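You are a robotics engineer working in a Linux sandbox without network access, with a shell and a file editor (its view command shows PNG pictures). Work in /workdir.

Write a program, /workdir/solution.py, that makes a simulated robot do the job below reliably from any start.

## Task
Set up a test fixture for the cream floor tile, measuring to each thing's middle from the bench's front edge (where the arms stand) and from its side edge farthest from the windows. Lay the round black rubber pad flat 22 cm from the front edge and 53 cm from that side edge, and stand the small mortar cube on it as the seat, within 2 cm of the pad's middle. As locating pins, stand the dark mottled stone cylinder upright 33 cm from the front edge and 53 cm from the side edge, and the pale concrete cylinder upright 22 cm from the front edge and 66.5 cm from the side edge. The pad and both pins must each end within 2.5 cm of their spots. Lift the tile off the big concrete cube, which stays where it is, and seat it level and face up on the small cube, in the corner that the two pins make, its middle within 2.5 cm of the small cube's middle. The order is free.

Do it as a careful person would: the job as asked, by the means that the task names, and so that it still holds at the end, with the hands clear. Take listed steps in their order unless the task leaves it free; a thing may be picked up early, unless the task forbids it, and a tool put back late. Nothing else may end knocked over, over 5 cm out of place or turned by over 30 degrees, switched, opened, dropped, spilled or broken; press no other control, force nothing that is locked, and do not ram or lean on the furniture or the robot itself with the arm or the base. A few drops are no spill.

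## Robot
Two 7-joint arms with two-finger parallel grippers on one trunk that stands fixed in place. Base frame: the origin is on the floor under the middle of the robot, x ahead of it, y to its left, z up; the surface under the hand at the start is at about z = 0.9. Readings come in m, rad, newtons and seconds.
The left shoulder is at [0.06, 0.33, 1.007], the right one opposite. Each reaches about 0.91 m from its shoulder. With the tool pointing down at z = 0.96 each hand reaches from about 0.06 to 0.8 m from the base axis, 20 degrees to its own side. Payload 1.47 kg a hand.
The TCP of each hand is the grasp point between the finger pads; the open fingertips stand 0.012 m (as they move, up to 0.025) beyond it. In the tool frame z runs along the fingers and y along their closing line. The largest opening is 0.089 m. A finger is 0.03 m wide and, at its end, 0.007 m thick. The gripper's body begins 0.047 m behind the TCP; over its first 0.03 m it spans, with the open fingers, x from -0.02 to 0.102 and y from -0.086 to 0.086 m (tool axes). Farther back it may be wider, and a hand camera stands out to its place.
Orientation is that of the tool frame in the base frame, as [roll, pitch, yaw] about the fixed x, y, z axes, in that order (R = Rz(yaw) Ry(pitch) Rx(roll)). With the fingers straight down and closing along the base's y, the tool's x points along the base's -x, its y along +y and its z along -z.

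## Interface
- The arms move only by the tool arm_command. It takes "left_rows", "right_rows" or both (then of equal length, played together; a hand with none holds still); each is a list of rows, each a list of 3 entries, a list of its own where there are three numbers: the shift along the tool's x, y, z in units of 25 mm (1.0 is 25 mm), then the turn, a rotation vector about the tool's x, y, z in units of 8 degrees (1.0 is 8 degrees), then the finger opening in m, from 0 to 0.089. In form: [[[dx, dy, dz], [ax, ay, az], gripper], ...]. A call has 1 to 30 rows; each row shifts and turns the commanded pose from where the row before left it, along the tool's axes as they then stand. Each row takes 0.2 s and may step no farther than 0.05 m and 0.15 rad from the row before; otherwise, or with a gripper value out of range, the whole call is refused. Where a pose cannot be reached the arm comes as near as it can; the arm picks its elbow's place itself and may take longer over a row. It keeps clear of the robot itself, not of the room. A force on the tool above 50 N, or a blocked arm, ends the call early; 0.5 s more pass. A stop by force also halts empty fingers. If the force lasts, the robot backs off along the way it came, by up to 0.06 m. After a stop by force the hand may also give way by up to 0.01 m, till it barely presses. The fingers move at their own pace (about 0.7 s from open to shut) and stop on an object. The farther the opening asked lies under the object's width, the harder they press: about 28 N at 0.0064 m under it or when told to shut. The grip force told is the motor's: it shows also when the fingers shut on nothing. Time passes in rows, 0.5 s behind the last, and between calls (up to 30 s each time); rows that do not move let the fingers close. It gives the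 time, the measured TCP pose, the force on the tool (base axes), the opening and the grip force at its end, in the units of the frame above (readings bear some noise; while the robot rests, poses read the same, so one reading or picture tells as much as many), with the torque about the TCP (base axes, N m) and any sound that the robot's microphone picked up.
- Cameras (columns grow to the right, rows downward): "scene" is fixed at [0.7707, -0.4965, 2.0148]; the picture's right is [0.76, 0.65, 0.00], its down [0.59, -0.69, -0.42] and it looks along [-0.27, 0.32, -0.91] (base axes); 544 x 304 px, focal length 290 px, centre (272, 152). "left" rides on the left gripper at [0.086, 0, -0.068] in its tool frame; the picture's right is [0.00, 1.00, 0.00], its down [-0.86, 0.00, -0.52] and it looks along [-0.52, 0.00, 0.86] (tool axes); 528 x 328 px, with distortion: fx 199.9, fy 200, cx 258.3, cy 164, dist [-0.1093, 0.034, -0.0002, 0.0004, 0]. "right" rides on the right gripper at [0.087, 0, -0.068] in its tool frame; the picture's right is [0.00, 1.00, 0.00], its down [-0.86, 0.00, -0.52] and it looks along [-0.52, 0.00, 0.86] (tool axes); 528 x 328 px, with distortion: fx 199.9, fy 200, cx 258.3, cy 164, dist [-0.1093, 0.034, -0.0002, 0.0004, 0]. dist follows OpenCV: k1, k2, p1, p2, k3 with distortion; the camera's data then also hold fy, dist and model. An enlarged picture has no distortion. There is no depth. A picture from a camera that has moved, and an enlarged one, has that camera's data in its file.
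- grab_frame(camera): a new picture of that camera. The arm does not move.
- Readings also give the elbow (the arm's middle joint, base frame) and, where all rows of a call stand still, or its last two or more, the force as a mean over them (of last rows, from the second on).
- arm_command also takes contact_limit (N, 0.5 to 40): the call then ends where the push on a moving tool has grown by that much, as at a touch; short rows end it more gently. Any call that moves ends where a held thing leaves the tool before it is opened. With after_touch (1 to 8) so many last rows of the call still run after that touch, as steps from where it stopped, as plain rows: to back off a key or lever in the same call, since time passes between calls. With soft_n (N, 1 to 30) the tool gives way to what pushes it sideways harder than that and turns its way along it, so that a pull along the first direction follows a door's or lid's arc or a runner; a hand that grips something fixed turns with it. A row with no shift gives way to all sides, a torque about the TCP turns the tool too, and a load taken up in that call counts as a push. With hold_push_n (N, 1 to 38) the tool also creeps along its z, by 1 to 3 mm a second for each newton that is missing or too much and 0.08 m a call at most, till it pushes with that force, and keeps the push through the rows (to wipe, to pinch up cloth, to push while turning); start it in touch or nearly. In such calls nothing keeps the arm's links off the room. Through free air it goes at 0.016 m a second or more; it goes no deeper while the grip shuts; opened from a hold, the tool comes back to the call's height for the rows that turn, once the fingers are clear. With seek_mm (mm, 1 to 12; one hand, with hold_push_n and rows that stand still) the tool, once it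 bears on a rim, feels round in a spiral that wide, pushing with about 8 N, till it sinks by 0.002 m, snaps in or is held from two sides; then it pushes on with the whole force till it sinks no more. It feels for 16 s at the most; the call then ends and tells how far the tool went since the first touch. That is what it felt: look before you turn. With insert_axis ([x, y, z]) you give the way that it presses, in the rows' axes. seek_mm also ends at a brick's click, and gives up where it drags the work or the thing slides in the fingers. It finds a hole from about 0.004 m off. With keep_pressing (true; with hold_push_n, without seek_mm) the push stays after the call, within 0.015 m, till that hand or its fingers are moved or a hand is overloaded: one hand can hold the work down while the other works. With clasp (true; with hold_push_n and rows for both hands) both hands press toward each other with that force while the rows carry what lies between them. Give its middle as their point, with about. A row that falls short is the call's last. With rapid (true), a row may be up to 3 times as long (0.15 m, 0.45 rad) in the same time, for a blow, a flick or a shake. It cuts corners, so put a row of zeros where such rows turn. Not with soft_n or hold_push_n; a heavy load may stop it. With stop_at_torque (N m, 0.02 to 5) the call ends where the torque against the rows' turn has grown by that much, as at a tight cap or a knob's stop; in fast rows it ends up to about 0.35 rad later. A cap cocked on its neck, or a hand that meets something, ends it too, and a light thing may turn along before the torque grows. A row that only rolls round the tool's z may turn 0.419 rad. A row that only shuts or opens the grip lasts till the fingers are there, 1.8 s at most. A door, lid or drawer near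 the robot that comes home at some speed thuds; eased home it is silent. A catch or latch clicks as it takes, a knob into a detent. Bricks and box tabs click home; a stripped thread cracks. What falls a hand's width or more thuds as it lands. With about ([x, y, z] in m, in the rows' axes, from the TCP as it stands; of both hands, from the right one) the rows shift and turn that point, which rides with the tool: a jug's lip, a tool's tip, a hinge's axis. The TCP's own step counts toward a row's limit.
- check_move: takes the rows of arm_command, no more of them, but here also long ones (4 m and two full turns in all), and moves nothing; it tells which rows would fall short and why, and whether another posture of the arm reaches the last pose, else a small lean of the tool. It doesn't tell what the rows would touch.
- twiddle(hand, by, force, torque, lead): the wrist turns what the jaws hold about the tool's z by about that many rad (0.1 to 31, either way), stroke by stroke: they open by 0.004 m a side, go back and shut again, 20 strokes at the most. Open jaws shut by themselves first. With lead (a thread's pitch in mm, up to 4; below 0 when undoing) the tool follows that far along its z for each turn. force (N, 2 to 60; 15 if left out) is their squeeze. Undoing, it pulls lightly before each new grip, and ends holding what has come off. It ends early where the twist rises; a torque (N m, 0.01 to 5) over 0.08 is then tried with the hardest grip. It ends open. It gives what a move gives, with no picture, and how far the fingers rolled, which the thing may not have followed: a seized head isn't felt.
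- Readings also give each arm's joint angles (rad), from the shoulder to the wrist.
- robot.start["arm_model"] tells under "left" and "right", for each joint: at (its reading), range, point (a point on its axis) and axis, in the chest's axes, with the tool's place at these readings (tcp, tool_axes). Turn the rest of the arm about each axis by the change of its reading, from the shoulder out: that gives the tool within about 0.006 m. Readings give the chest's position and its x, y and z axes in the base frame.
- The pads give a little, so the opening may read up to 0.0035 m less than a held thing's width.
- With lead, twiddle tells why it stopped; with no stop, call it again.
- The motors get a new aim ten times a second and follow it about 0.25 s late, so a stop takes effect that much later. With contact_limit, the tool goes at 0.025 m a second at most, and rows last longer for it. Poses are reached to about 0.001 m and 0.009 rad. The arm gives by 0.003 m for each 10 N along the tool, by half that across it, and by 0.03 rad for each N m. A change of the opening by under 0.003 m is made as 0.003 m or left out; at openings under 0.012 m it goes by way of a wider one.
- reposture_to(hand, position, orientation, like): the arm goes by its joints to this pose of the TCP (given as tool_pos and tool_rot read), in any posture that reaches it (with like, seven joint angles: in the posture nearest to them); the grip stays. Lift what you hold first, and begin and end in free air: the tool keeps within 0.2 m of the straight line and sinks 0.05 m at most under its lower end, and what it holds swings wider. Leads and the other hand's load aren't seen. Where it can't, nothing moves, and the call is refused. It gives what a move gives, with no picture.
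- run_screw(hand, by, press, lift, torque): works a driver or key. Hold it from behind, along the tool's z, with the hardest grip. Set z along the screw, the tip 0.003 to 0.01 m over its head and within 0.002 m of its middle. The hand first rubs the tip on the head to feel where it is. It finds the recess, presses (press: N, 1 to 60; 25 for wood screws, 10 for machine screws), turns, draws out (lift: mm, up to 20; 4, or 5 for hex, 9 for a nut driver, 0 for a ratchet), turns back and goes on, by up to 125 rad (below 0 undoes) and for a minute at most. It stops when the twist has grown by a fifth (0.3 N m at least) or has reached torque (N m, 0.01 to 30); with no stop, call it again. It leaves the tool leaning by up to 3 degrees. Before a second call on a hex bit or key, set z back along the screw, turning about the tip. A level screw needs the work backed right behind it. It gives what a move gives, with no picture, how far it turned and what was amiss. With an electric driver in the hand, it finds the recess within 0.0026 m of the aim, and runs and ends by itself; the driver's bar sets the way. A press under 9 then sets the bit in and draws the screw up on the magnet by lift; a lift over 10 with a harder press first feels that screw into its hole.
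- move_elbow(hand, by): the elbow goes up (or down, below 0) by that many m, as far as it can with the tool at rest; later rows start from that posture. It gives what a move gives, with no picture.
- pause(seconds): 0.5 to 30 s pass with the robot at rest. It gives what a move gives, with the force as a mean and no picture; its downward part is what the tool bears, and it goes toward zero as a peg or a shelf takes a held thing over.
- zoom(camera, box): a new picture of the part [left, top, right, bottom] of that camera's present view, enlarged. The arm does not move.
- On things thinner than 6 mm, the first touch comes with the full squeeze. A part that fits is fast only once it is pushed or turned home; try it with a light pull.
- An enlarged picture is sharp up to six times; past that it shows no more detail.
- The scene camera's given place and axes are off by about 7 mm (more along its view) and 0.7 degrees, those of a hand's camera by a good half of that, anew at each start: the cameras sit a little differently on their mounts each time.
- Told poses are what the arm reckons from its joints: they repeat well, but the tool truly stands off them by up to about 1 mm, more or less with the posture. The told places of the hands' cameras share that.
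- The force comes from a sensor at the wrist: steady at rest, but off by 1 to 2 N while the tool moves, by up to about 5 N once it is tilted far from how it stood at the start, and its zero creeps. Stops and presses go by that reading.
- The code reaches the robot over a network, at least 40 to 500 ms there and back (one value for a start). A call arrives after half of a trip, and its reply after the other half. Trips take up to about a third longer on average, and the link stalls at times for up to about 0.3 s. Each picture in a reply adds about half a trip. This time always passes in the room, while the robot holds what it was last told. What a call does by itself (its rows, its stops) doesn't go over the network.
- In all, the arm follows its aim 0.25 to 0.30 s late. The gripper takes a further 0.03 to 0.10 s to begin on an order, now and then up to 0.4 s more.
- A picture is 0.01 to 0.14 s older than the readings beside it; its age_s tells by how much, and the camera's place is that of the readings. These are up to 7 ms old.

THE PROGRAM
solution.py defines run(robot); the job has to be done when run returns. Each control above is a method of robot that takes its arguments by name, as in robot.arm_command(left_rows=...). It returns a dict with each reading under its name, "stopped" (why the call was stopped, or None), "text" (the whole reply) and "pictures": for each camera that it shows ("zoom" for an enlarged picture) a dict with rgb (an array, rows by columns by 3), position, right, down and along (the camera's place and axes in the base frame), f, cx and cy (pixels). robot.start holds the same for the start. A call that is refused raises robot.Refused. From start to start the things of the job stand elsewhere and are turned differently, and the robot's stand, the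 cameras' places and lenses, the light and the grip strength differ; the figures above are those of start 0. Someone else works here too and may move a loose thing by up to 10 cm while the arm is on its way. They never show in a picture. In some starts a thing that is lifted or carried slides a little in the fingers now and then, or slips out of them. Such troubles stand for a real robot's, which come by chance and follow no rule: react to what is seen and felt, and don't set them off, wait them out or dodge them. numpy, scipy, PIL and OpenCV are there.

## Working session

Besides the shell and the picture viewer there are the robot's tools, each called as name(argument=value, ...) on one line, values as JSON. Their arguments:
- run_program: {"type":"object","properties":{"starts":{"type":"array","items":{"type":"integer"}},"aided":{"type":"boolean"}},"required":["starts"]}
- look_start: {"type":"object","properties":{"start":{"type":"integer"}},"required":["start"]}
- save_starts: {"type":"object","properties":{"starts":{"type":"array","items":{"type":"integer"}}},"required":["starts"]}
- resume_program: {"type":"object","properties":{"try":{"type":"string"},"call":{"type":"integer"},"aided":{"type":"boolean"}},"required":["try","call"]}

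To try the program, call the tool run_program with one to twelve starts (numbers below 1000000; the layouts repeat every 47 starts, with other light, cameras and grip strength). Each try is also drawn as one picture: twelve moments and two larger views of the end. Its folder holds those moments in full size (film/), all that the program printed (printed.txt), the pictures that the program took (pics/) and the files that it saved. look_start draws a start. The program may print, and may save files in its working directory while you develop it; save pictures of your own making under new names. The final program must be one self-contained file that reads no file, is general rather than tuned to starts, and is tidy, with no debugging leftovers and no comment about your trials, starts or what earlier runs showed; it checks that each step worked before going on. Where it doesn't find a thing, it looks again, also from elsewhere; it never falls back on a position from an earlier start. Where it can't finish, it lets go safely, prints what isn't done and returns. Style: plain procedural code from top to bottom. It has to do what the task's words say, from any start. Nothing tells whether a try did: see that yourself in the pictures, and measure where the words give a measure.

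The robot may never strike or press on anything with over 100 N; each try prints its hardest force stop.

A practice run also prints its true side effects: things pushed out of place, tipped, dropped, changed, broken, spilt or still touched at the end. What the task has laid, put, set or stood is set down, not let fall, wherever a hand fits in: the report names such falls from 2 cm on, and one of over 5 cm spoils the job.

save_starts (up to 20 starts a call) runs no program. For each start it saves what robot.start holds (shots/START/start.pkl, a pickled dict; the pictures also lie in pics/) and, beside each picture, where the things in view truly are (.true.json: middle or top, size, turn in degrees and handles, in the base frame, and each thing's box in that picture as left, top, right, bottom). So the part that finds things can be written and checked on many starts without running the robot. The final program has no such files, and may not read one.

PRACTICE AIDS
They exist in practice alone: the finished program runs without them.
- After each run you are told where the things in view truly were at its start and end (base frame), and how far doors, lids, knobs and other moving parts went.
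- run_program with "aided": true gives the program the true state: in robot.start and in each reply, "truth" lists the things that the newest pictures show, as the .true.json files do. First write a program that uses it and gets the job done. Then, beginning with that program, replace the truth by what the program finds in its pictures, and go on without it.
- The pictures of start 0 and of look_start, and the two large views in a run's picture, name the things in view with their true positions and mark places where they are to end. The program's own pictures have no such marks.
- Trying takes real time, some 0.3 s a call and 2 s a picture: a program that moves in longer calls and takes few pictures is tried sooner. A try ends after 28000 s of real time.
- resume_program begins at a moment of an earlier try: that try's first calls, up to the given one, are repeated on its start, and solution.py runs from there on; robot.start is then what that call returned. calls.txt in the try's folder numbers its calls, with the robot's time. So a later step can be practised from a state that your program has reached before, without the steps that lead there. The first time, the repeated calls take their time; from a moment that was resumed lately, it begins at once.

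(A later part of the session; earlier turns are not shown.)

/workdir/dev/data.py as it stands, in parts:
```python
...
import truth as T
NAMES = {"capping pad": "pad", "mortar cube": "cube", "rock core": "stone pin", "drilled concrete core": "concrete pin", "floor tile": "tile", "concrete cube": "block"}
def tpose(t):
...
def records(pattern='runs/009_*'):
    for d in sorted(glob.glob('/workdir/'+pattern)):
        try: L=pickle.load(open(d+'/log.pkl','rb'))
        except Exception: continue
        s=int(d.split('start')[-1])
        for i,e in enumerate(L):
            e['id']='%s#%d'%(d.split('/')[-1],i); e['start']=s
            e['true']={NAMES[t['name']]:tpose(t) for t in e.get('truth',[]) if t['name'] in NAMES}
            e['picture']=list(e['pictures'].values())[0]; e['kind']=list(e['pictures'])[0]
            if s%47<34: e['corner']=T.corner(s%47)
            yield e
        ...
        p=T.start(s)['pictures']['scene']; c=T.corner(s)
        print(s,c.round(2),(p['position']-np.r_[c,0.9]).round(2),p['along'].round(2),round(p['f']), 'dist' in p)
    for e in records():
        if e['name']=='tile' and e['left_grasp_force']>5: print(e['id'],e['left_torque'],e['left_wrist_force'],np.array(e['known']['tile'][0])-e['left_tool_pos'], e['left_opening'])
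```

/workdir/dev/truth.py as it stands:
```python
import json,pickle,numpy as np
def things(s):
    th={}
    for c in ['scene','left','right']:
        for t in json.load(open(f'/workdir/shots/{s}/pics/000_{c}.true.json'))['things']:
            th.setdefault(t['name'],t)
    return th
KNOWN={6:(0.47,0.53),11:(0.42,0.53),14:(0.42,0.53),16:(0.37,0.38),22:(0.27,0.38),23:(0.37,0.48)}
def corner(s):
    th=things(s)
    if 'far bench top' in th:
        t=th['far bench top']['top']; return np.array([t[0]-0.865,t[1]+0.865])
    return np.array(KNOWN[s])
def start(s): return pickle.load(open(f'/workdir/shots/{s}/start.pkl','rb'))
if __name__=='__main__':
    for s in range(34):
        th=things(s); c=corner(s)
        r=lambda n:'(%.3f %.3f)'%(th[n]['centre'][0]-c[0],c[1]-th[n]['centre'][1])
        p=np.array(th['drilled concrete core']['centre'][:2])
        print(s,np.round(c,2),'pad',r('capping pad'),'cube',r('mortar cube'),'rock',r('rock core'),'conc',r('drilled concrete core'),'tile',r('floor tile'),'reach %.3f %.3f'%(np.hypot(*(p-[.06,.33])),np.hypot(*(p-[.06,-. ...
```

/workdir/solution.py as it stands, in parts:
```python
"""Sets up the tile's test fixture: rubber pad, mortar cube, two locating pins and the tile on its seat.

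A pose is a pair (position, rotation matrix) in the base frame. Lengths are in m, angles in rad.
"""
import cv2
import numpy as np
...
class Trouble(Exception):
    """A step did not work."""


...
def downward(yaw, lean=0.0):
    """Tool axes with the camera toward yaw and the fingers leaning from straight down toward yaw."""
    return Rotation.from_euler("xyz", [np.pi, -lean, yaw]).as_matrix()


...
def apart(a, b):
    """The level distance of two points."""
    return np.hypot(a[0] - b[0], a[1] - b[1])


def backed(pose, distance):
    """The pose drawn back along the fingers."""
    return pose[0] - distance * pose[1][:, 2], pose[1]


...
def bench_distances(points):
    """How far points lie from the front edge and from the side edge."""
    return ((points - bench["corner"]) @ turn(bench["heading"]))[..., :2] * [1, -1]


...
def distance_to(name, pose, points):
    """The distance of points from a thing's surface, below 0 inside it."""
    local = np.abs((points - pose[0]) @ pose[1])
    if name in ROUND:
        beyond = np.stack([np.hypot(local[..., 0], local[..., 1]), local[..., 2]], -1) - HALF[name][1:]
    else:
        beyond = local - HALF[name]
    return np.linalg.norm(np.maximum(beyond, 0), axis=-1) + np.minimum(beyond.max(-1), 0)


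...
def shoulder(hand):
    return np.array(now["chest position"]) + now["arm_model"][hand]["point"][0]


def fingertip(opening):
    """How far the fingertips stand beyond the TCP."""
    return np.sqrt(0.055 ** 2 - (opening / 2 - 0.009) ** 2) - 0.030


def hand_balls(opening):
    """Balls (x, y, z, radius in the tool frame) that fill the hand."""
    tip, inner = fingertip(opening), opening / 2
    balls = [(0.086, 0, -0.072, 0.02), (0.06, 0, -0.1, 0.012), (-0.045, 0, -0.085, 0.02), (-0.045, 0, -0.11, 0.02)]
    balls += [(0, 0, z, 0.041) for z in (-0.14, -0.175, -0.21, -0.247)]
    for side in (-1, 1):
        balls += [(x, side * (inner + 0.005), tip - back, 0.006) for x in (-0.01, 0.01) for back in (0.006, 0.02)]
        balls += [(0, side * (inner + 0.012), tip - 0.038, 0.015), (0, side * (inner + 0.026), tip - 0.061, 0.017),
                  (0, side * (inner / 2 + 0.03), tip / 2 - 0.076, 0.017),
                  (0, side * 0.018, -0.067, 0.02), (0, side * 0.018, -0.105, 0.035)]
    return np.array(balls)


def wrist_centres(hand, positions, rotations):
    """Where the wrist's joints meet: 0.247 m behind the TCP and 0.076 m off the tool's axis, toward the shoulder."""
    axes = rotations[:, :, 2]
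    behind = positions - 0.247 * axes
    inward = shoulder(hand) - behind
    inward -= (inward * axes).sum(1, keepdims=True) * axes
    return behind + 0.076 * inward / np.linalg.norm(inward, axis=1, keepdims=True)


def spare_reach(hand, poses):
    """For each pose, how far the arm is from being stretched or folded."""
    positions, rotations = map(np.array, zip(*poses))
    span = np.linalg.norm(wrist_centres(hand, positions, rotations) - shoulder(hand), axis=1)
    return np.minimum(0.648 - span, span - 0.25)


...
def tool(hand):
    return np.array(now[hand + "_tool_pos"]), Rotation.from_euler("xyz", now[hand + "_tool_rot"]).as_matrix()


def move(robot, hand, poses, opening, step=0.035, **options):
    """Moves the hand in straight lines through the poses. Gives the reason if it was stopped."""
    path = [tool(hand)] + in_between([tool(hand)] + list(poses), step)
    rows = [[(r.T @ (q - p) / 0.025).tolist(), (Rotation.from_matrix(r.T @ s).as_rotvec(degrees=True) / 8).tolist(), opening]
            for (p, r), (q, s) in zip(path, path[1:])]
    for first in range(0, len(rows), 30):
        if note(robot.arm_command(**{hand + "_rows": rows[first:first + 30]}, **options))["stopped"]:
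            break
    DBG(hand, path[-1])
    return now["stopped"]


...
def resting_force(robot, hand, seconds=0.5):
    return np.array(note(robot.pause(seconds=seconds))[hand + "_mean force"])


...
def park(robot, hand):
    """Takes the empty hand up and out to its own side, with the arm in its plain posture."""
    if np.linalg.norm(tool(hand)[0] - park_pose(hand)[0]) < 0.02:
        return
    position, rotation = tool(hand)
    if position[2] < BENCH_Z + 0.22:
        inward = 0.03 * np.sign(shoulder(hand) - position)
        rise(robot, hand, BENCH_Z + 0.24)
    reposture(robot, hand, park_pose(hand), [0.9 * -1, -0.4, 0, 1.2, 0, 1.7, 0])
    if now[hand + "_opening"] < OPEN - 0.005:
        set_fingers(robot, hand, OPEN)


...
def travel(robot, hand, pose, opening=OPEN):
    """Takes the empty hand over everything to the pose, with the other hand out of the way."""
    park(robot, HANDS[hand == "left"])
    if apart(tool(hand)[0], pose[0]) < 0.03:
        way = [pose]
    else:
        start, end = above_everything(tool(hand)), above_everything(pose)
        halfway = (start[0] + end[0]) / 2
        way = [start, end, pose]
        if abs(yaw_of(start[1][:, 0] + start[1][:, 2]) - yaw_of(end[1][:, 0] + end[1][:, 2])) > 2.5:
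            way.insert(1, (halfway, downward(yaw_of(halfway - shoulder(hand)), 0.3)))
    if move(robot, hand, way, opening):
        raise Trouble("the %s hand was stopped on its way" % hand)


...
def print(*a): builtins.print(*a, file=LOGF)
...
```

```bash
cd /workdir && mkdir -p old && cp -r src old/src_v1 && cp solution.py old/aided_v1.py && rm src/* && cat > src/a_head.py <<'EOF'
"""Sets up the tile's test fixture: rubber pad, mortar cube, two locating pins and the tile on its seat.

A pose is a pair (position, rotation matrix) in the base frame; many poses may be a pair of arrays.
Lengths are in m, angles in rad and forces in N.
"""
import cv2
import numpy as np
from scipy.optimize import least_squares
from scipy.sparse import csr_matrix
from scipy.sparse.csgraph import dijkstra
from scipy.spatial import cKDTree
from scipy.spatial.transform import Rotation

BENCH_Z = 0.9
UP = np.array([0.0, 0.0, 1.0])
HANDS = ("left", "right")
SIDE = {"left": 1.0, "right": -1.0}

# Half sizes along each thing's own axes. The block is the big concrete cube.
HALF = {
    "pad": np.array([0.052, 0.052, 0.0064]),
    "cube": np.array([0.025, 0.025, 0.025]),
    "stone pin": np.array([0.027, 0.027, 0.05]),
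    "concrete pin": np.array([0.027, 0.027, 0.05]),
    "tile": np.array([0.1, 0.075, 0.007]),
    "block": np.array([0.05, 0.05, 0.05]),
}
PINS = ("stone pin", "concrete pin")
ROUND = ("pad",) + PINS
SUPPORTS = {"cube": ("pad",), "tile": ("cube", "block")}

# The colour of each thing's top against the bench's: ranges of brightness and of red over blue.
COLOURS = {
    "pad": ((0.0, 0.45), (0.5, 1.1)),
    "stone pin": ((0.4, 0.76), (0.95, 1.025)),
    "tile": ((0.93, 1.6), (1.0, 1.1)),
    "concrete pin": ((0.64, 1.0), (1.02, 1.12)),
    "cube": ((0.7, 1.15), (1.015, 1.12)),
}

# Distances from the bench's front edge and from its left edge; the windows are on the right.
SPOTS = {"pad": (0.22, 0.53), "stone pin": (0.33, 0.53), "concrete pin": (0.22, 0.665)}

# The concrete pin comes last, since the hand that brings the tile passes over its spot.
ORDER = ("stone pin", "pad", "cube", "tile", "concrete pin")

OPEN = 0.089          # finger openings: to take a thing,
RELEASE = 0.072       # to leave it,
FORK = 0.06           # to push the pad,
SLOT = 0.036          # and round the tile's edge
LIFT = 0.018          # how high things are carried
PLAY = 0.006          # between the tile and each pin
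LEAST_SCORE = 0.3     # of an outline, to count as seen

now = {}          # the robot's latest readings
bench = {}        # "corner": the front left corner, "heading": the direction away from the front edge
things = {}       # name -> pose
held = {}         # name -> the hand, and the thing's position and rotation in the tool frame
corrections = {}  # camera -> shift and turn on its mount, in its own axes


class Trouble(Exception):
    """A step did not work."""


# ---------------------------------------------------------------- geometry

def turn(yaw):
    return Rotation.from_rotvec(np.multiply.outer(yaw, UP)).as_matrix()


def downward(yaw, lean=0.0):
    """Tool axes with the camera toward yaw and the fingers leaning from straight down toward yaw."""
    return turn(yaw) @ Rotation.from_euler("xy", [np.pi, -lean]).as_matrix()


def yaw_of(vector):
    return np.arctan2(vector[..., 1], vector[..., 0])


def wrap(angle, period=2 * np.pi):
    return (angle + period / 2) % period - period / 2


def apart(a, b):
    """The level distance of two points."""
    return np.linalg.norm((a - b)[..., :2], axis=-1)


def backed(pose, distance):
    """The pose drawn back along the fingers."""
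    return pose[0] - distance * pose[1][..., 2], pose[1]


def raised(pose, height):
    return pose[0] + height * UP, pose[1]


def stacked(poses):
    return tuple(np.array(part) for part in zip(*poses))


def in_between(poses, step):
    """Poses in even steps along straight lines through the given ones."""
    path = [poses[0]]
    for (p, r), (q, s) in zip(poses, poses[1:]):
        twist = Rotation.from_matrix(r.T @ s).as_rotvec()
        count = int(max(np.linalg.norm(q - p) / step, np.linalg.norm(twist) / 0.12)) + 1
        parts = np.arange(1, count + 1)[:, None] / count
        path += zip(p + parts * (q - p), r @ Rotation.from_rotvec(parts * twist).as_matrix())
    return path


def grid(reach, step, level=True):
    """Offsets up to reach, in a level disc or in a ball."""
    count = round(reach / step)
    line = np.arange(-count, count + 1) * step
    offsets = np.stack(np.meshgrid(line, line, [0.0] if level else line), -1).reshape(-1, 3)
    return offsets[np.linalg.norm(offsets, axis=1) < (count + 0.5) * step]


def on_bench(from_front, from_side, height=0.0):
    return bench["corner"] + turn(bench["heading"]) @ [from_front, -from_side, height]


def bench_distances(points):
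    """How far points lie from the front edge and from the side edge."""
    return ((points - bench["corner"]) @ turn(bench["heading"]))[..., :2] * [1, -1]


def distance_to(name, points):
    """The distance of points from a thing's surface, below 0 inside it."""
    centre, rotation = things[name]
    local = np.abs((points - centre) @ rotation)
    if name in ROUND:
        beyond = np.stack([np.hypot(local[..., 0], local[..., 1]), local[..., 2]], -1) - HALF[name][1:]
    else:
        beyond = local - HALF[name]
    return np.linalg.norm(np.maximum(beyond, 0), axis=-1) + np.minimum(beyond.max(-1), 0)


def resting(name, places):
    """The thing's middle if it stood at these places, on the bench or on a support that is there."""
    floor = np.full(np.shape(places)[:-1], BENCH_Z)
    for support in SUPPORTS.get(name, ()):
        if support in things:
            middle = things[support][0]
            floor = np.where(apart(places, middle) < HALF[support][0] + 0.005, middle[2] + HALF[support][2], floor)
    return places * [1, 1, 0] + np.multiply.outer(floor + HALF[name][2], UP)


def rests_on(name, support):
    above = things[name][0] - things[support][0]
    return apart(above, 0) < HALF[support][0] + 0.005 and abs(above[2] - HALF[name][2] - HALF[support][2]) < 0.005


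# ---------------------------------------------------------------- the arms' shape and reach

def tool(hand):
    return np.array(now[hand + "_tool_pos"]), Rotation.from_euler("xyz", now[hand + "_tool_rot"]).as_matrix()


def shoulder(hand):
    return np.array(now["chest position"]) + now["arm_model"][hand]["point"][0]


def fingertip(opening):
    """How far the fingertips stand beyond the TCP."""
    return np.sqrt(0.055 ** 2 - (opening / 2 - 0.009) ** 2) - 0.030


def hand_balls(opening):
    """Balls (x, y, z, radius in the tool frame) that fill the hand."""
    tip, inner = fingertip(opening), opening / 2
    balls = [(0.086, 0, -0.072, 0.02), (0.06, 0, -0.1, 0.012), (-0.045, 0, -0.085, 0.02), (-0.045, 0, -0.11, 0.02)]
    balls += [(0, 0, z, 0.041) for z in (-0.14, -0.175, -0.21, -0.247)]
    for side in (-1, 1):
        balls += [(x, side * (inner + 0.005), tip - back, 0.006) for x in (-0.01, 0.01) for back in (0.006, 0.02)]
        balls += [(0, side * (inner + 0.012), tip - 0.038, 0.015), (0, side * (inner + 0.026), tip - 0.061, 0.017),
                  (0, side * (inner / 2 + 0.03), tip / 2 - 0.076, 0.017),
                  (0, side * 0.018, -0.067, 0.02), (0, side * 0.018, -0.105, 0.035)]
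    return np.array(balls)


def wrist_centres(hand, poses):
    """Where the wrist's joints meet: 0.247 m behind the TCP and 0.076 m off the tool's axis, toward the shoulder."""
    behind, axes = backed(poses, 0.247)[0], poses[1][..., 2]
    inward = shoulder(hand) - behind
    inward -= (inward * axes).sum(-1, keepdims=True) * axes
    return behind + 0.076 * inward / np.linalg.norm(inward, axis=-1, keepdims=True)


def spare_reach(hand, poses):
    """For each pose, how far the arm is from being stretched or folded."""
    span = np.linalg.norm(wrist_centres(hand, poses) - shoulder(hand), axis=-1)
    return np.minimum(0.648 - span, span - 0.25)


def spare_twist(hand, places, yaws, lean):
    """How much farther the hand could turn its camera toward the shoulder."""
    return 1.9 - 0.8 * lean - np.abs(wrap(yaws - yaw_of(places - shoulder(hand))))


def hand_gaps(hand, poses, opening, skip):
    """For each pose, the least gap that hand and forearm leave to the bench and to the things."""
    balls = hand_balls(opening)
    centres = poses[0][:, None] + balls[:, :3] @ poses[1].transpose(0, 2, 1)
    gaps = (centres[..., 2] - balls[:, 3] - BENCH_Z).min(1) + 0.012

    wrists = wrist_centres(hand, poses)
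    inward = shoulder(hand) - wrists
    span = np.linalg.norm(inward, axis=1, keepdims=True)
    inward /= span
    across = np.cross(inward, UP)
    across /= np.linalg.norm(across, axis=1, keepdims=True)
    bend = np.arccos(np.clip((span ** 2 + 0.351 ** 2 - 0.298 ** 2) / (2 * 0.351 * span), -1, 1))
    forearm = np.cos(bend) * inward + np.sin(bend) * np.cross(across, inward)
    arm = [wrists + offset * across for offset in (-0.05, 0, 0.05)]
    arm += [wrists + length * forearm for length in (0.06, 0.12, 0.18, 0.24, 0.3, 0.35)]
    centres = np.concatenate([centres, np.stack(arm, 1)], 1)
    radii = np.r_[balls[:, 3], [0.043] * 3, [0.033] * 4, [0.052] * 2]
    for name in set(things) - set(skip):
        gaps = np.minimum(gaps, (distance_to(name, centres) - radii).min(1))
    return gaps


def standing_gaps(name, places, skip=()):
    """For each place, the least gap that the thing, standing there, leaves to the others and to the bench's edges."""
    radius = HALF[name][0] * (1 if name in ROUND else np.sqrt(2))
    heights = BENCH_Z + (np.array([0.005]) if name == "pad" else np.array([0.005, 0.04, 0.07, 0.105]))
    columns = places[:, None] * [1, 1, 0] + np.outer(heights, UP)
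    gaps = bench_distances(places).min(1)
    for other in set(things) - {name, *skip}:
        gaps = np.minimum(gaps, distance_to(other, columns).min(1) - radius)
    return gaps


# ---------------------------------------------------------------- moving

def note(reply):
    """Keeps a reply's readings, and lets a held thing follow the hand."""
    now.update(reply)
    for name, (hand, offset, rotation) in held.items():
        position, axes = tool(hand)
        things[name] = position + axes @ offset, axes @ rotation
    return reply


def move(robot, hand, poses, opening, step=0.035, **options):
    """Moves the hand in straight lines through the poses. Gives the reason if it was stopped."""
    path = in_between([tool(hand), *poses], step)
    rows = [[(r.T @ (q - p) / 0.025).tolist(), (Rotation.from_matrix(r.T @ s).as_rotvec(degrees=True) / 8).tolist(), opening]
            for (p, r), (q, s) in zip(path, path[1:])]
    for first in range(0, len(rows), 30):
        if note(robot.arm_command(**{hand + "_rows": rows[first:first + 30]}, **options))["stopped"]:
            break
    return now["stopped"]


def set_fingers(robot, hand, opening):
    note(robot.arm_command(**{hand + "_rows": [[[0, 0, 0], [0, 0, 0], opening]] * 3}))


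def downward_force(robot, hand, seconds=0.5):
    return -note(robot.pause(seconds=seconds))[hand + "_mean force"][2]


def reposture(robot, hand, pose, like):
    note(robot.reposture_to(hand=hand, position=pose[0].tolist(), like=like,
                            orientation=Rotation.from_matrix(pose[1]).as_euler("xyz").tolist()))


def rise(robot, hand, height):
    """Takes the hand up to that height, drawing it in where the arm would not reach."""
    position, rotation = tool(hand)
    if position[2] < height - 0.01:
        goal = np.r_[position[:2], height]
        while spare_reach(hand, (goal, rotation)) < 0.005 and apart(goal, shoulder(hand)) > 0.55:
            goal[:2] += 0.02 * (shoulder(hand) - goal)[:2]
        move(robot, hand, [(goal, rotation)], min(now[hand + "_opening"], OPEN))


def park(robot, hand):
    """Takes the empty hand up and out to its own side, with the arm in its plain posture."""
    pose = np.array([0.28, SIDE[hand] * 0.6, BENCH_Z + 0.35]), downward(SIDE[hand] * 0.6)
    if np.linalg.norm(tool(hand)[0] - pose[0]) > 0.02:
        rise(robot, hand, BENCH_Z + 0.27)
        reposture(robot, hand, pose, [-0.9, -0.4, 0, 1.2, 0, 1.7, 0])


def travel(robot, hand, pose, opening=OPEN):
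    """Takes the empty hand over everything to the pose, with the other hand out of the way."""
    park(robot, HANDS[hand == "left"])
    way = [pose]
    swing = Rotation.from_matrix(tool(hand)[1].T @ pose[1]).magnitude()
    if apart(tool(hand)[0], pose[0]) > 0.03 or swing > 0.3:
        if swing > 1.2:
            park(robot, hand)
        rise(robot, hand, BENCH_Z + 0.19)
        way.insert(0, raised(pose, max(BENCH_Z + 0.19 - pose[0][2], 0)))
    if move(robot, hand, way, opening):
        raise Trouble("the %s hand was stopped on its way" % hand)
EOF
cat > src/b_see.py <<'EOF'


# ---------------------------------------------------------------- pictures

def corrected(view, correction):
    return dict(view, position=view["position"] + view["axes"] @ correction[:3],
                axes=view["axes"] @ Rotation.from_rotvec(correction[3:]).as_matrix())


def camera_of(picture, camera):
    """Where the camera stood for this picture, and its lens."""
    view = {key: picture[key] for key in ("position", "f", "cx", "cy")}
    view["axes"] = np.column_stack([picture["right"], picture["down"], picture["along"]])
    return corrected(view, corrections.get(camera, np.zeros(6)))


def project(view, points):
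    """Pixel columns, rows and depths of points."""
    local = (points - view["position"]) @ view["axes"]
    depth = np.maximum(local[..., 2], 1e-3)
    return view["cx"] + view["f"] * local[..., 0] / depth, view["cy"] + view["f"] * local[..., 1] / depth, depth


def sample(image, columns, rows):
    """The image's values at a table of places; 0 outside it."""
    return cv2.remap(image, columns.astype(np.float32), rows.astype(np.float32), cv2.INTER_LINEAR)


def sharp_edges(rgb):
    """For each pixel, how clearly an edge in brightness or hue stands out, as a vector at twice its normal's angle."""
    channels = cv2.GaussianBlur(np.log(rgb + 20) @ np.float32([[1, 1, 1], [1, -1, 1], [1, 0, -2]]), (0, 0), 1.0)
    slopes = cv2.Sobel(channels, -1, 1, 0) + 1j * cv2.Sobel(channels, -1, 0, 1)
    slopes /= np.median(np.abs(slopes), axis=(0, 1)) + 1e-3
    energy = (np.abs(slopes) ** 2).sum(2)
    edges = (slopes ** 2).sum(2) / (energy + cv2.GaussianBlur(energy, (0, 0), 4.0) + 4.0)
    return np.dstack([edges.real, edges.imag]).astype(np.float32)


def robot_balls():
    """Balls (x, y, z, radius in the base frame) that cover both hands and arms."""
    balls = []
    for hand in HANDS:
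        pose = tool(hand)
        balls += [(*(pose[0] + pose[1] @ ball[:3]), ball[3]) for ball in hand_balls(now[hand + "_opening"])]
        joints = [backed(pose, 0.247)[0], wrist_centres(hand, pose), now[hand + "_elbow"], shoulder(hand)]
        balls += [(*centre, 0.05) for a, b in zip(joints, joints[1:]) for centre in np.linspace(a, b, 9)]
    return np.array(balls)


def view_of(picture, camera):
    """A picture made ready for measuring: the camera's data, the colours without distortion and the edges."""
    rgb = picture["rgb"].astype(np.float32)
    if "dist" in picture:
        lens, plain = (np.array([[picture["f"], 0, picture["cx"]], [0, picture[f], picture["cy"]], [0, 0, 1]])
                       for f in ("fy", "f"))
        rgb = cv2.undistort(rgb, lens, np.array(picture["dist"]), None, plain)
    return dict(camera_of(picture, camera), rgb=rgb, edges=sharp_edges(rgb), robot=robot_balls())


def take_view(robot, camera):
    return view_of(note(robot.grab_frame(camera=camera))["pictures"][camera], camera)


def take_close_up(robot, point):
    """The scene camera's enlarged view of the surroundings of a point."""
    whole = robot.start["pictures"]["scene"]
    column, row, depth = project(camera_of(whole, "scene"), point)
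    size = np.array(whole["rgb"].shape[1::-1])
    half = size * min(0.19 * whole["f"] / depth / size[1], 0.5)
    middle = np.clip([column, row], half, size - half)
    box = np.r_[middle - half, middle + half].round().astype(int).tolist()
    return view_of(note(robot.zoom(camera="scene", box=box))["pictures"]["zoom"], "scene")


# ---------------------------------------------------------------- matching outlines

def edge_pieces(half, is_round, length):
    """A box's or cylinder's edges in short pieces: middle, span, the normals of the two faces, and whether it is sharp."""
    if is_round:
        corners = turn(np.linspace(0, 2 * np.pi, 24, endpoint=False))[:, :, 0] * half
    else:
        corners = np.array([(1, 1, 0), (-1, 1, 0), (-1, -1, 0), (1, -1, 0)]) * half
    sides = np.roll(corners, -1, 0) - corners
    normals = np.cross(sides, UP) / np.linalg.norm(sides, axis=1, keepdims=True)
    up, pieces = half[2] * UP, []
    for i, (corner, side, normal) in enumerate(zip(corners, sides, normals)):
        for start, span, other, sharp in ((corner + up, side, UP, True), (corner - up, side, -UP, True),
                                          (corner - up, 2 * up, normals[i - 1], not is_round)):
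            count = int(np.linalg.norm(span) / length) + 1
            pieces += [(start + (k + 0.5) / count * span, span / count, normal, other, sharp) for k in range(count)]
    return pieces


def outline(name):
    return stacked(edge_pieces(HALF[name], name in ROUND, 0.3 * HALF[name].max()))


def depth_map(view, skip=None):
    """For each pixel, the depth of the robot or of a known thing that covers it."""
    depths = np.full(view["rgb"].shape[:2], 9, np.float32)
    balls = sorted(zip(*project(view, view["robot"][:, :3]), view["robot"][:, 3]), key=lambda ball: -ball[2])
    for column, row, depth, radius in balls:
        if depth > 2 * radius:
            cv2.circle(depths, (int(column), int(row)), int(1.15 * view["f"] * radius / depth) + 2, depth - radius, -1)
    for name in set(things) - {skip}:
        columns, rows, reaches = project(view, things[name][0] + outline(name)[0] @ things[name][1].T)
        if reaches.min() > 0.01:
            covered = cv2.fillConvexPoly(np.zeros(depths.shape, np.uint8), cv2.convexHull(np.int32(np.c_[columns, rows])), 1)
            rows, columns = np.nonzero(cv2.dilate(covered, np.ones((5, 5))))
            rays = np.c_[columns - view["cx"], rows - view["cy"], np.full(len(rows), view["f"])] @ view["axes"].T / view["f"]
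            lengths, depth = np.linalg.norm(rays, axis=1), np.full(len(rows), reaches.min())
            for _ in range(8):
                gaps = distance_to(name, view["position"] + depth[:, None] * rays) - 4 * depth / view["f"]
                depth = np.minimum(depth + np.maximum(gaps, 0) / lengths, reaches.max())
            depths[rows, columns] = np.minimum(depths[rows, columns], depth)
    return depths


def edge_scores(view, depths, model, centres, rotation):
    """For each centre, how well the model's visible edges lie on the picture's, and the share of them that is in view."""
    middles, spans, first, second = [np.float32(part @ rotation.T) for part in model[:4]]
    to_camera, axes = np.float32(view["position"] - centres), np.float32(view["axes"])
    facing = [to_camera @ normals.T > (middles * normals).sum(1) for normals in (first, second)]
    shown = (facing[0] != facing[1]) | (facing[0] & model[4])
    used = shown.any(0)
    x, y, depth = [middles[used] @ axis - (to_camera @ axis)[:, None] for axis in axes.T]
    depth = np.maximum(depth, 1e-3)
    x, y = x / depth, y / depth
    dx, dy, dz = (spans[used] @ axes).T
    dx, dy = dx - x * dz, dy - y * dz
    length = np.hypot(dx, dy) + 1e-9
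    columns, rows = view["cx"] + view["f"] * x, view["cy"] + view["f"] * y
    edges = sample(view["edges"], columns, rows)
    agreement = (edges[..., 0] * (dy * dy - dx * dx) - edges[..., 1] * 2 * dx * dy) / length ** 2
    weights = shown[:, used] * length / depth
    weights = weights / (weights.sum(1, keepdims=True) + 1e-9) * (sample(depths, columns, rows) > depth - 0.012)
    share = weights.sum(1)
    return (weights * agreement).sum(1) / (0.25 + 0.75 * share), share


def best_poses(view, depths, model, centres, rotations, count=1):
    """The best-scoring poses that lie apart from each other, as (score, share in view, centre, rotation)."""
    batches = np.array_split(centres, len(centres) // 4000 + 1)
    results = np.array([np.hstack([edge_scores(view, depths, model, batch, rotation) for batch in batches])
                        for rotation in rotations])
    scores, best = results[:, 0].max(0), []
    while len(best) < count and scores.max() > -1:
        place = scores.argmax()
        way = results[:, 0, place].argmax()
        best.append((*results[way, :, place], centres[place], rotations[way]))
        scores[apart(centres, centres[place]) < 0.018] = -1
    return best


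def softened(view, pixels):
    return dict(view, edges=cv2.GaussianBlur(view["edges"], (0, 0), pixels))


def colours_at(view, depths, points):
    """The colours of those points that nothing known hides."""
    columns, rows, depth = project(view, points[None])
    return sample(view["rgb"], columns, rows)[sample(depths, columns, rows) > depth - 0.012]


def has_its_colour(view, depths, name, centre, rotation):
    points = outline(name)[0] @ rotation.T
    rim = points[points[:, 2] > points[:, 2].max() - 0.004]
    top = colours_at(view, depths, centre + np.vstack([rim * [part, part, 1] for part in (0.4, 0.6, 0.75, 0.85)]))
    around = np.r_[centre[:2], BENCH_Z] + grid(HALF[name][0] + 0.13, 0.01)
    ground = colours_at(view, depths, around[(bench_distances(around).min(1) > 0) & (apart(around, centre) > HALF[name][0] + 0.04)])
    if min(len(top), len(ground)) < 10:
        return False
    brightness = np.median(top.mean(1)) / np.median(ground.mean(1))
    warmth = np.median(top[:, 0] / (top[:, 2] + 1e-3)) / np.median(ground[:, 0] / (ground[:, 2] + 1e-3))
    STAT.append((brightness, warmth))
    return all(low <= value <= high for value, (low, high) in zip((brightness, warmth), COLOURS[name]))

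STAT = []
def candidates(view, name, near, reach):
    """Poses within reach of a point that fit the thing's outline and colour, as (score, pose), the best first."""
    depths, model = depth_map(view, name), outline(name)
    pixel = np.linalg.norm(near - view["position"]) / view["f"]
    step = np.clip(3 * pixel, 0.003, 0.005)
    centres = near + grid(reach, step)
    if name not in held:
        centres = resting(name, centres[bench_distances(centres).min(1) > -0.01])
    for other in set(things) - {name}:
        centres = centres[distance_to(other, centres) > HALF[name].min() - 0.008]
    columns, rows, _ = project(view, centres)
    centres = centres[(columns > 0) & (columns < depths.shape[1]) & (rows > 0) & (rows < depths.shape[0])]
    if not len(centres):
        return []
    swing = step / HALF[name][0]
    yaws = [0.0] if name in ROUND else np.arange(0, np.pi if name == "tile" else np.pi / 2, swing)
    found = []
    for _, _, centre, rotation in best_poses(softened(view, 0.67 * step / pixel), depths, model, centres, turn(yaws), 10):
        for part in (1 / 2, 1 / 6, 1 / 18):
            rotations = [rotation] if name in ROUND else turn(np.arange(-2, 3) * part * swing) @ rotation
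            score, share, centre, rotation = best_poses(view, depths, model, centre + part * grid(3 * step, step), rotations)[0]
        if share > 0.4 and has_its_colour(view, depths, name, centre, rotation):
            found.append((score, (centre, rotation)))
    return sorted(found, key=lambda entry: -entry[0])


def locate(view, name, near, reach):
    """The thing's pose, if the view shows it within reach of a point."""
    found = candidates(view, name, near, reach)
    return found[0][1] if found and found[0][0] > LEAST_SCORE else None


def share_in_view(view, name):
    return edge_scores(view, depth_map(view, name), outline(name), things[name][0][None], things[name][1])[1][0]


# ---------------------------------------------------------------- calibrating the cameras

def misfits(correction, view, seen, true, doubts):
    """How far the corrected camera sees the true points off the seen ones, and how unlikely the correction is."""
    columns, rows, depths = project(view, seen)
    off = np.array(project(corrected(view, correction), true)[:2]) - [columns, rows]
    return np.r_[(off * depths / view["f"] / doubts).ravel(), correction / np.repeat([0.005, 0.007], 3)]


def calibrate(camera, view, seen, true, doubts):
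    """Finds how the camera sits on its mount from where points seem to be and where they are."""
    corrections[camera] = least_squares(misfits, np.zeros(6), x_scale=0.005, loss="soft_l1", f_scale=2,
                                        args=(view, np.array(seen), np.array(true), np.array(doubts))).x


def calibrate_hand(view, hand):
    """Calibrates a hand's camera on its own open fingertips. Gives the view as corrected."""
    tips = np.array([[0, -0.0479, 0], [0, 0.0479, 0]])
    model = stacked([(middle + tip, *rest) for tip in tips
                     for middle, *rest in edge_pieces(np.array([0.015, 0.0035, 0.012]), False, 0.003) if middle[2] > -0.011])
    depths = np.full(view["rgb"].shape[:2], 9, np.float32)
    centre, rotation = tool(hand)
    for reach, step, blur in ((0.02, 0.0012, 2.0), (0.0024, 0.0004, 0.5), (0.0006, 0.0001, 0.5)):
        rolls = Rotation.from_rotvec(np.outer(np.arange(-2, 3) * 6 * step, view["axes"][:, 2])).as_matrix()
        score, _, centre, rotation = best_poses(softened(view, blur), depths, model,
                                                centre + grid(reach, step, level=False), rolls @ rotation)[0]
    if score < LEAST_SCORE:
        return view
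    calibrate(hand, view, centre + tips @ rotation.T, tool(hand)[0] + tips @ tool(hand)[1].T, 0.0002)
    return corrected(view, corrections[hand])


# ---------------------------------------------------------------- the bench's edges

def measure_bench(view):
    """Fits the front and left edges as two square lines where the bench's colour ends. Tells whether both were seen."""
    depths = depth_map(view)
    colour = np.median(colours_at(view, depths, np.array([0.62, 0.25, BENCH_Z]) + grid(0.12, 0.01)), axis=0)
    ratios = cv2.GaussianBlur(view["rgb"], (0, 0), 1.0) / np.float32(colour) + 0.01
    blueness = np.log(ratios[..., 2] / ratios[..., 0])
    likeness = np.clip(1.5 - blueness / 0.08, 0, 1) * np.clip((ratios.mean(2) - 0.45) / 0.3, 0, 1)
    across, along = np.arange(0.1, 1.0, 0.001), np.arange(-0.2, 0.9, 0.005)
    best = None
    for heading in np.radians(np.arange(-10, 10.1, 0.2)):
        forward, left, _ = turn(heading).T
        edges = []
        for outward, direction, sign in ((forward, left, -1), (left, forward, 1)):
            points = across[:, None, None] * outward + along[:, None] * direction + BENCH_Z * UP
            columns, rows, depth = project(view, points)
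            level = np.where(sample(depths, columns, rows) > 8.9, sample(likeness, columns, rows), np.nan)
            lengths = 0.005 * np.nansum(sign * (level[:-4] - level[4:]), axis=1)
            edges.append((lengths.max(), across[lengths.argmax() + 2] * outward))
        lengths, offsets = zip(*edges)
        if best is None or sum(lengths) > sum(best[0]):
            best = lengths, sum(offsets) + BENCH_Z * UP, heading
    STAT.append(best[0])
    if min(best[0]) > 0.08:
        bench.update(corner=best[1], heading=best[2])
    return min(best[0]) > 0.08
EOF
cat > dev/ev.py <<'EOF'
import sys,time,pickle,collections
sys.path.insert(0,'/workdir/dev')
exec(open('/workdir/src/a_head.py').read()+open('/workdir/src/b_see.py').read())
import data
np.set_printoptions(precision=3,suppress=True,linewidth=200)
CAL={}
def setup(e):
    now.clear(); now.update(e); things.clear(); things.update(e['known']); things.update(e['true']); held.clear()
    if 'corner' in e: bench.update(corner=np.r_[e['corner'],0.9],heading=0.0)
    cam='scene' if e['kind']=='zoom' else e['kind']; run=e['id'].split('#')[0]
    corrections.clear(); corrections.update(CAL.get(run,{}))
    v=view_of(e['picture'],cam)
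    if cam in HANDS and cam not in corrections and e[cam+'_opening']>0.088:
        v=calibrate_hand(v,cam); CAL[run]=dict(corrections)
    return v
def draw(img,view,name,pose,col):
    m,s,a,b,sharp=outline(name); R=pose[1]; c=view['position']-pose[0]
    fa=((c-m@R.T)*(a@R.T)).sum(1)>0; fb=((c-m@R.T)*(b@R.T)).sum(1)>0
    sh=(fa!=fb)|(fa&sharp)
    u,v,_=project(view,pose[0]+m[sh]@R.T)
    for x,y in zip(u,v):
        if 0<=x<img.shape[1]-1 and 0<=y<img.shape[0]-1: cv2.circle(img,(int(round(x)),int(round(y))),1,col,-1)
EOF
cat > dev/evb.py <<'EOF'
exec(open('/workdir/dev/ev.py').read())
for e in data.records(sys.argv[1]):
    if not e['id'].endswith('#4'): continue
    v=setup(e); things.clear(); t=time.time(); ok=measure_bench(v)
    print(e['id'],ok,np.round(STAT[-1],2),((bench['corner'][:2]-e['corner'])*1000).round(1),np.degrees(bench['heading']).round(1),'pad spot err',((on_bench(.22,.53)[:2]-e['corner']-[.22,-.53])*1000).round(1),'%.1fs'%(time.time()-t),corrections['left']*1000)
EOF
python3 dev/evb.py 'runs/009_*'
```

```text
009_start0#4 True [0.3  0.28] [ 2. -2.] -0.0 pad spot err [ 2. -2.] 1.6s [-0.261  0.495 -6.178 -0.498 -1.93  -5.582]
009_start13#4 True [0.55 0.22] [ 1.2 -1.5] 0.2 pad spot err [ 3.  -0.8] 1.6s [-6.533  3.417 11.003 -0.084  0.216  5.131]
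009_start14#4 True [0.47 0.24] [0.1 1.5] 0.2 pad spot err [2.  2.2] 1.7s [ 1.23  -4.161  8.343  1.267 -1.621 -4.506]
009_start16#4 True [0.39 0.27] [3. 1.] -0.0 pad spot err [3. 1.] 1.4s [1.343 1.108 3.571 0.038 1.031 1.688]
009_start22#4 True [0.32 0.28] [5. 2.] -0.0 pad spot err [5. 2.] 1.5s [ 5.566  1.835 -1.023 -0.439  0.201 -3.186]
009_start25#4 True [0.64 0.22] [ 0.2 -2.4] 0.2 pad spot err [ 2.  -1.6] 1.5s [-2.709 -0.426 -2.513 -0.102 -0.961 -0.68 ]
009_start26#4 True [0.33 0.32] [4.1 2.8] -0.4 pad spot err [0.4 1.2] 1.5s [-2.636 -0.643 -6.099 -0.259 -0.254  1.127]
009_start29#4 True [0.59 0.21] [0. 0.] -0.0 pad spot err [ 0. -0.] 1.5s [-0.917  2.962  5.47  -0.199  1.246  4.228]
009_start32#4 True [0.52 0.26] [3. 2.] -0.0 pad spot err [3. 2.] 1.5s [-0.529 -0.707  7.349  0.605 -3.051 -7.697]
009_start4#4 True [0.3  0.24] [3.3 0.3] 0.4 pad spot err [7.  1.8] 1.4s [ 1.539 -0.004 -4.154 -0.292  0.522  0.331]
009_start5#4 True [0.55 0.23] [2.1 1.5] 0.2 pad spot err [4.  2.2] 1.6s [ 0.646  0.776  1.767 -0.033  1.844  4.519]
009_start6#4 True [0.57 0.2 ] [ 0.2 -0.4] 0.2 pad spot err [2.  0.4] 1.6s [-0.936  0.339  0.364 -0.046 -2.468 -6.422]
```

```bash
cd /workdir && cat > dev/ev5.py <<'EOF'
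exec(open('/workdir/dev/ev.py').read())
rng=np.random.default_rng(0); T=collections.defaultdict(list); F=collections.defaultdict(list); t0=time.time(); nt=0
part=int(sys.argv[2])
for e in data.records(sys.argv[1]):
    if e['start']%2!=part: continue
    v=setup(e); run=e['id'].split('#')[0]
    if e['id'].endswith('#0'):
        seen={n:locate(v,n,things[n][0],0.04) for n in COLOURS}; seen={n:p for n,p in seen.items() if p}
        calibrate('scene',v,[p[0] for p in seen.values()],[things[n][0] for n in seen],0.002); CAL[run]=dict(corrections); v=setup(e)
    if e['kind']=='zoom' and e['left_grasp_force']>5: continue
    kind='edge' if e['kind']=='left' and abs(tool('left')[1][2,2])<0.2 else 'hand' if e['kind'] in HANDS else e['kind']
    for n in COLOURS:
        tp=things[n]; d=np.linalg.norm(tp[0]-v['position']); sh=share_in_view(v,n)
        if kind in('hand','edge') and d>0.42: continue
        STAT.clear(); c=candidates(v,n,tp[0]+np.r_[rng.uniform(-.03,.03,2),0],0.13); nt+=1
        good=[x for x in c if apart(x[1][0],tp[0])<0.01]; bad=[x for x in c if apart(x[1][0],tp[0])>0.025]
        if sh>0.7:
            T[n,kind,n==e['name']].append((good[0][0] if good else 0,apart(good[0][1][0],tp[0]) if good else np.nan))
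            if not good or good[0][0]<0.32 or c[0] is not good[0]: print(e['id'],n,kind,n==e['name'],'d %.2f sh %.2f'%(d,sh),[('%.2f'%x[0],((x[1][0]-tp[0])*1000).round().tolist()) for x in c[:2]],np.round(STAT[0],3))
        F[n,kind].append((bad[0][0] if bad else 0,e['id']))
for k in sorted(T): a=np.array(T[k]); print(k,len(a),'score',np.percentile(a[:,0],[0,5,20,50]).round(2),'err',np.nanpercentile(a[:,1]*1000,[50,90,100]).round(1))
for k in sorted(F): a=sorted(F[k],reverse=True); print('false',k,len(a),[('%.2f'%s,i[4:]) for s,i in a[:3] if s>0.22])
print((time.time()-t0)/nt)
EOF
export OMP_NUM_THREADS=1; (python3 dev/ev5.py 'runs/009_*' 0 > /tmp/e0.txt 2>&1 &  python3 dev/ev5.py 'runs/009_*' 1 > /tmp/e1.txt 2>&1; wait); cat /tmp/e0.txt | cut -c1-190
```

```text
Traceback (most recent call last):
  File "/workdir/dev/ev5.py", line 19, in <module>
    if not good or good[0][0]<0.32 or c[0] is not good[0]: print(e['id'],n,kind,n==e['name'],'d %.2f sh %.2f'%(d,sh),[('%.2f'%x[0],((x[1][0]-tp[0])*1000).round().tolist()) for x in c[:2]],np
                                                                                                                                                                                              
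IndexError: list index out of range
```

```bash
cd /workdir && sed -i 's/np.round(STAT\[0\],3)/STAT and np.round(STAT[0],3)/' dev/ev5.py; export OMP_NUM_THREADS=1; (python3 dev/ev5.py 'runs/009_*' 0 > /tmp/e0.txt 2>&1 &  python3 dev/ev5.py 'runs/009_*' 1 > /tmp/e1.txt 2>&1; wait); cat /tmp/e0.txt | cut -c1-170
```

```text
numpy/lib/_nanfunctions_impl.py:1406: RuntimeWarning: All-NaN slice encount
  return _nanquantile_unchecked(
009_start0#15 pad edge False d 0.31 sh 1.00 [] []
009_start0#16 pad edge False d 0.24 sh 1.00 [] []
009_start0#16 tile edge True d 0.24 sh 1.00 [] [0.673 1.046]
009_start0#16 cube edge False d 0.23 sh 1.00 [] []
009_start0#19 tile edge True d 0.24 sh 1.00 [] [0.641 1.059]
009_start14#10 stone pin hand False d 0.32 sh 1.00 [] []
009_start14#13 tile hand False d 0.36 sh 1.00 [] []
009_start14#13 concrete pin hand False d 0.32 sh 1.00 [] []
009_start14#16 tile hand False d 0.34 sh 1.00 [] []
009_start14#16 concrete pin hand False d 0.29 sh 0.99 [] []
009_start14#19 stone pin hand False d 0.25 sh 1.00 [] []
009_start14#21 pad edge False d 0.34 sh 0.98 [] []
009_start14#22 pad edge False d 0.27 sh 1.00 [] []
009_start14#22 tile edge True d 0.23 sh 1.00 [] [0.669 1.046]
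009_start14#22 cube edge False d 0.26 sh 0.99 [] []
009_start14#25 tile edge True d 0.23 sh 1.00 [] [0.668 1.036]
009_start16#5 tile hand True d 0.30 sh 0.96 [('0.44', [-5.0, 47.0, -100.0]), ('0.36', [-43.0, 47.0, -100.0])] [1.013 1.025]
009_start16#7 concrete pin hand False d 0.36 sh 1.00 [] []
009_start16#19 tile edge True d 0.23 sh 1.00 [] [0.636 1.068]
009_start22#22 concrete pin hand False d 0.40 sh 1.00 [] []
009_start22#28 pad edge False d 0.29 sh 0.78 [] []
009_start22#28 tile edge True d 0.24 sh 1.00 [] [0.586 1.05 ]
009_start22#31 tile edge True d 0.24 sh 0.93 [] [0.565 1.068]
009_start22#34 tile hand False d 0.34 sh 0.99 [] []
009_start26#5 tile hand True d 0.29 sh 0.96 [('0.51', [-4.0, 49.0, -100.0]), ('0.41', [-1.0, -0.0, 0.0])] [1.018 1.024]
009_start26#6 tile hand False d 0.31 sh 0.76 [] [1.034 0.999]
009_start26#7 tile hand False d 0.28 sh 1.00 [] []
009_start26#11 concrete pin hand False d 0.33 sh 0.99 [] []
009_start26#12 tile hand False d 0.33 sh 1.00 [] []
009_start26#13 tile hand False d 0.31 sh 1.00 [] []
009_start26#13 concrete pin hand False d 0.32 sh 1.00 [] []
009_start26#14 tile hand False d 0.33 sh 1.00 [] []
009_start26#16 concrete pin hand False d 0.30 sh 0.93 [] []
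009_start26#17 concrete pin hand False d 0.33 sh 1.00 [] []
009_start26#18 tile hand False d 0.34 sh 1.00 [] []
009_start26#19 tile hand False d 0.32 sh 1.00 [] []
009_start26#19 concrete pin hand False d 0.31 sh 1.00 [] []
009_start26#20 tile hand False d 0.32 sh 1.00 [] [1.025 0.997]
009_start26#25 pad edge False d 0.27 sh 0.99 [] []
009_start26#25 tile edge True d 0.24 sh 1.00 [] [0.632 1.03 ]
009_start26#28 tile edge True d 0.24 sh 1.00 [] [0.575 1.06 ]
009_start32#10 stone pin hand True d 0.19 sh 1.00 [('0.45', [3.0, 13.0, 0.0]), ('0.22', [14.0, 34.0, 0.0])] [0.591 1.   ]
009_start32#15 stone pin hand False d 0.34 sh 1.00 [] []
009_start32#16 stone pin hand False d 0.31 sh 1.00 [] []
009_start32#17 tile hand False d 0.32 sh 1.00 [] [1.048 0.997]
009_start32#17 concrete pin hand False d 0.36 sh 1.00 [] []
009_start32#20 tile hand False d 0.33 sh 1.00 [] []
009_start32#20 concrete pin hand False d 0.38 sh 1.00 [] []
009_start32#21 pad edge False d 0.32 sh 1.00 [] []
009_start32#21 cube edge False d 0.30 sh 0.97 [] []
009_start32#22 pad edge False d 0.25 sh 1.00 [] []
009_start32#22 tile edge True d 0.23 sh 1.00 [] [0.73  1.044]
009_start32#22 cube edge False d 0.24 sh 1.00 [] []
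009_start32#25 tile edge True d 0.23 sh 1.00 [] [0.637 1.063]
009_start32#28 tile hand False d 0.40 sh 1.00 [] []
009_start32#28 cube hand False d 0.41 sh 0.78 [] []
009_start32#31 tile hand False d 0.40 sh 1.00 [] []
009_start4#6 tile hand False d 0.40 sh 0.99 [] []
009_start4#7 tile hand False d 0.36 sh 1.00 [] []
009_start4#9 stone pin hand False d 0.36 sh 1.00 [] []
009_start4#10 stone pin hand False d 0.33 sh 1.00 [] []
009_start4#11 tile hand False d 0.32 sh 1.00 [] [1.079 0.996]
009_start4#11 concrete pin hand False d 0.42 sh 1.00 [] []
009_start4#14 tile hand False d 0.32 sh 1.00 [] []
009_start4#15 pad edge False d 0.31 sh 1.00 [] []
009_start4#15 cube edge False d 0.29 sh 0.98 [] []
009_start4#16 pad edge False d 0.23 sh 1.00 [] []
009_start4#16 tile edge True d 0.24 sh 1.00 [] [0.661 1.077]
009_start4#16 cube edge False d 0.22 sh 1.00 [] []
009_start4#19 tile edge True d 0.24 sh 1.00 [] [0.627 1.082]
009_start6#5 tile hand True d 0.30 sh 0.96 [('0.48', [-1.0, 48.0, -100.0]), ('0.44', [-0.0, 1.0, 0.0])] [1.021 1.026]
009_start6#10 stone pin hand False d 0.36 sh 0.99 [] []
009_start6#13 tile hand False d 0.36 sh 0.92 [] []
009_start6#13 concrete pin hand False d 0.39 sh 0.99 [] []
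009_start6#16 concrete pin hand False d 0.37 sh 0.90 [] []
009_start6#21 pad edge False d 0.31 sh 1.00 [] []
009_start6#21 tile edge True d 0.30 sh 1.00 [('0.24', [-0.0, 19.0, 0.0]), ('0.19', [-7.0, 40.0, 0.0])] [1.074 0.998]
009_start6#21 cube edge False d 0.29 sh 0.99 [] []
009_start6#22 pad edge False d 0.23 sh 1.00 [] []
009_start6#22 tile edge True d 0.24 sh 1.00 [] [0.679 1.072]
009_start6#22 cube edge False d 0.22 sh 1.00 [] []
009_start6#25 tile edge True d 0.24 sh 1.00 [] [0.642 1.064]
('concrete pin', 'hand', False) 22 score [0. 0. 0. 0.] err [2.8 3.4 3.8]
('concrete pin', 'hand', True) 26 score [0.4  0.42 0.49 0.53] err [1.4 2.6 3.5]
('concrete pin', 'scene', False) 14 score [0.36 0.39 0.44 0.49] err [1.1 2.  2.3]
('concrete pin', 'zoom', False) 9 score [0.41 0.41 0.45 0.52] err [1.4 2.7 3.1]
('concrete pin', 'zoom', True) 8 score [0.5  0.51 0.51 0.57] err [1.4 2.5 4.1]
('cube', 'edge', False) 8 score [0. 0. 0. 0.] err [nan nan nan]
('cube', 'hand', False) 49 score [0.   0.41 0.43 0.48] err [2.4 3.9 5.5]
('cube', 'hand', True) 27 score [0.39 0.4  0.43 0.48] err [1.  1.7 2.6]
('cube', 'scene', False) 8 score [0.34 0.35 0.37 0.4 ] err [0.8 1.2 1.5]
('cube', 'zoom', False) 1 score [0.45 0.45 0.45 0.45] err [1.5 1.5 1.5]
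('cube', 'zoom', True) 8 score [0.43 0.44 0.45 0.47] err [1.7 2.  2.2]
('pad', 'edge', False) 19 score [0. 0. 0. 0.] err [5.8 9.  9.3]
('pad', 'hand', False) 23 score [0.46 0.54 0.59 0.63] err [2.2 4.5 7.9]
('pad', 'hand', True) 62 score [0.53 0.6  0.65 0.72] err [1.2 2.5 5.9]
('pad', 'scene', True) 8 score [0.75 0.75 0.76 0.77] err [1.7 2.2 2.4]
('pad', 'zoom', False) 7 score [0.63 0.63 0.64 0.65] err [2.1 2.3 2.6]
('stone pin', 'hand', False) 38 score [0.   0.   0.42 0.47] err [2.9 3.8 7.2]
('stone pin', 'hand', True) 33 score [0.   0.44 0.51 0.58] err [1.3 2.3 3.6]
('stone pin', 'scene', False) 14 score [0.46 0.47 0.5  0.56] err [1.  1.9 2. ]
('stone pin', 'zoom', False) 15 score [0.47 0.5  0.53 0.57] err [1.3 2.1 2.4]
('tile', 'edge', True) 23 score [0. 0. 0. 0.] err [4.5 5.5 6.7]
('tile', 'hand', False) 23 score [0. 0. 0. 0.] err [1.4 1.7 1.8]
('tile', 'hand', True) 14 score [0.34 0.38 0.42 0.47] err [1.5 1.8 2.8]
('tile', 'scene', False) 14 score [0.48 0.48 0.49 0.59] err [1.  1.6 1.7]
('tile', 'zoom', True) 29 score [0.46 0.47 0.49 0.57] err [1.5 2.6 2.9]
false ('concrete pin', 'edge') 3 []
false ('concrete pin', 'hand') 96 [('0.26', 'start6#5'), ('0.24', 'start16#8'), ('0.23', 'start4#21')]
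false ('concrete pin', 'scene') 14 [('0.30', 'start0#0'), ('0.27', 'start26#0'), ('0.27', 'start0#25')]
false ('concrete pin', 'zoom') 45 [('0.27', 'start32#2'), ('0.26', 'start14#32'), ('0.24', 'start0#26')]
false ('cube', 'edge') 23 []
false ('cube', 'hand') 147 [('0.32', 'start14#20'), ('0.30', 'start14#16'), ('0.28', 'start6#11')]
false ('cube', 'scene') 14 []
false ('cube', 'zoom') 45 [('0.27', 'start26#26')]
false ('pad', 'edge') 23 [('0.27', 'start0#19'), ('0.26', 'start4#19'), ('0.26', 'start6#25')]
false ('pad', 'hand') 127 [('0.34', 'start4#13'), ('0.24', 'start32#6')]
false ('pad', 'scene') 14 []
false ('pad', 'zoom') 45 []
false ('stone pin', 'edge') 23 []
false ('stone pin', 'hand') 141 [('0.30', 'start6#29'), ('0.27', 'start22#24'), ('0.26', 'start32#11')]
false ('stone pin', 'scene') 14 [('0.38', 'start32#34'), ('0.31', 'start32#0'), ('0.27', 'start0#0')]
false ('stone pin', 'zoom') 45 [('0.29', 'start22#32'), ('0.28', 'start32#26'), ('0.27', 'start0#17')]
false ('tile', 'edge') 23 [('0.41', 'start14#21'), ('0.40', 'start16#18'), ('0.37', 'start22#27')]
false ('tile', 'hand') 90 [('0.51', 'start26#5'), ('0.48', 'start6#5'), ('0.45', 'start4#5')]
false ('tile', 'scene') 14 [('0.47', 'start16#0'), ('0.40', 'start14#31'), ('0.39', 'start0#0')]
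false ('tile', 'zoom') 45 [('0.48', 'start32#23'), ('0.47', 'start4#20'), ('0.46', 'start16#20')]
0.1191657486885756
```

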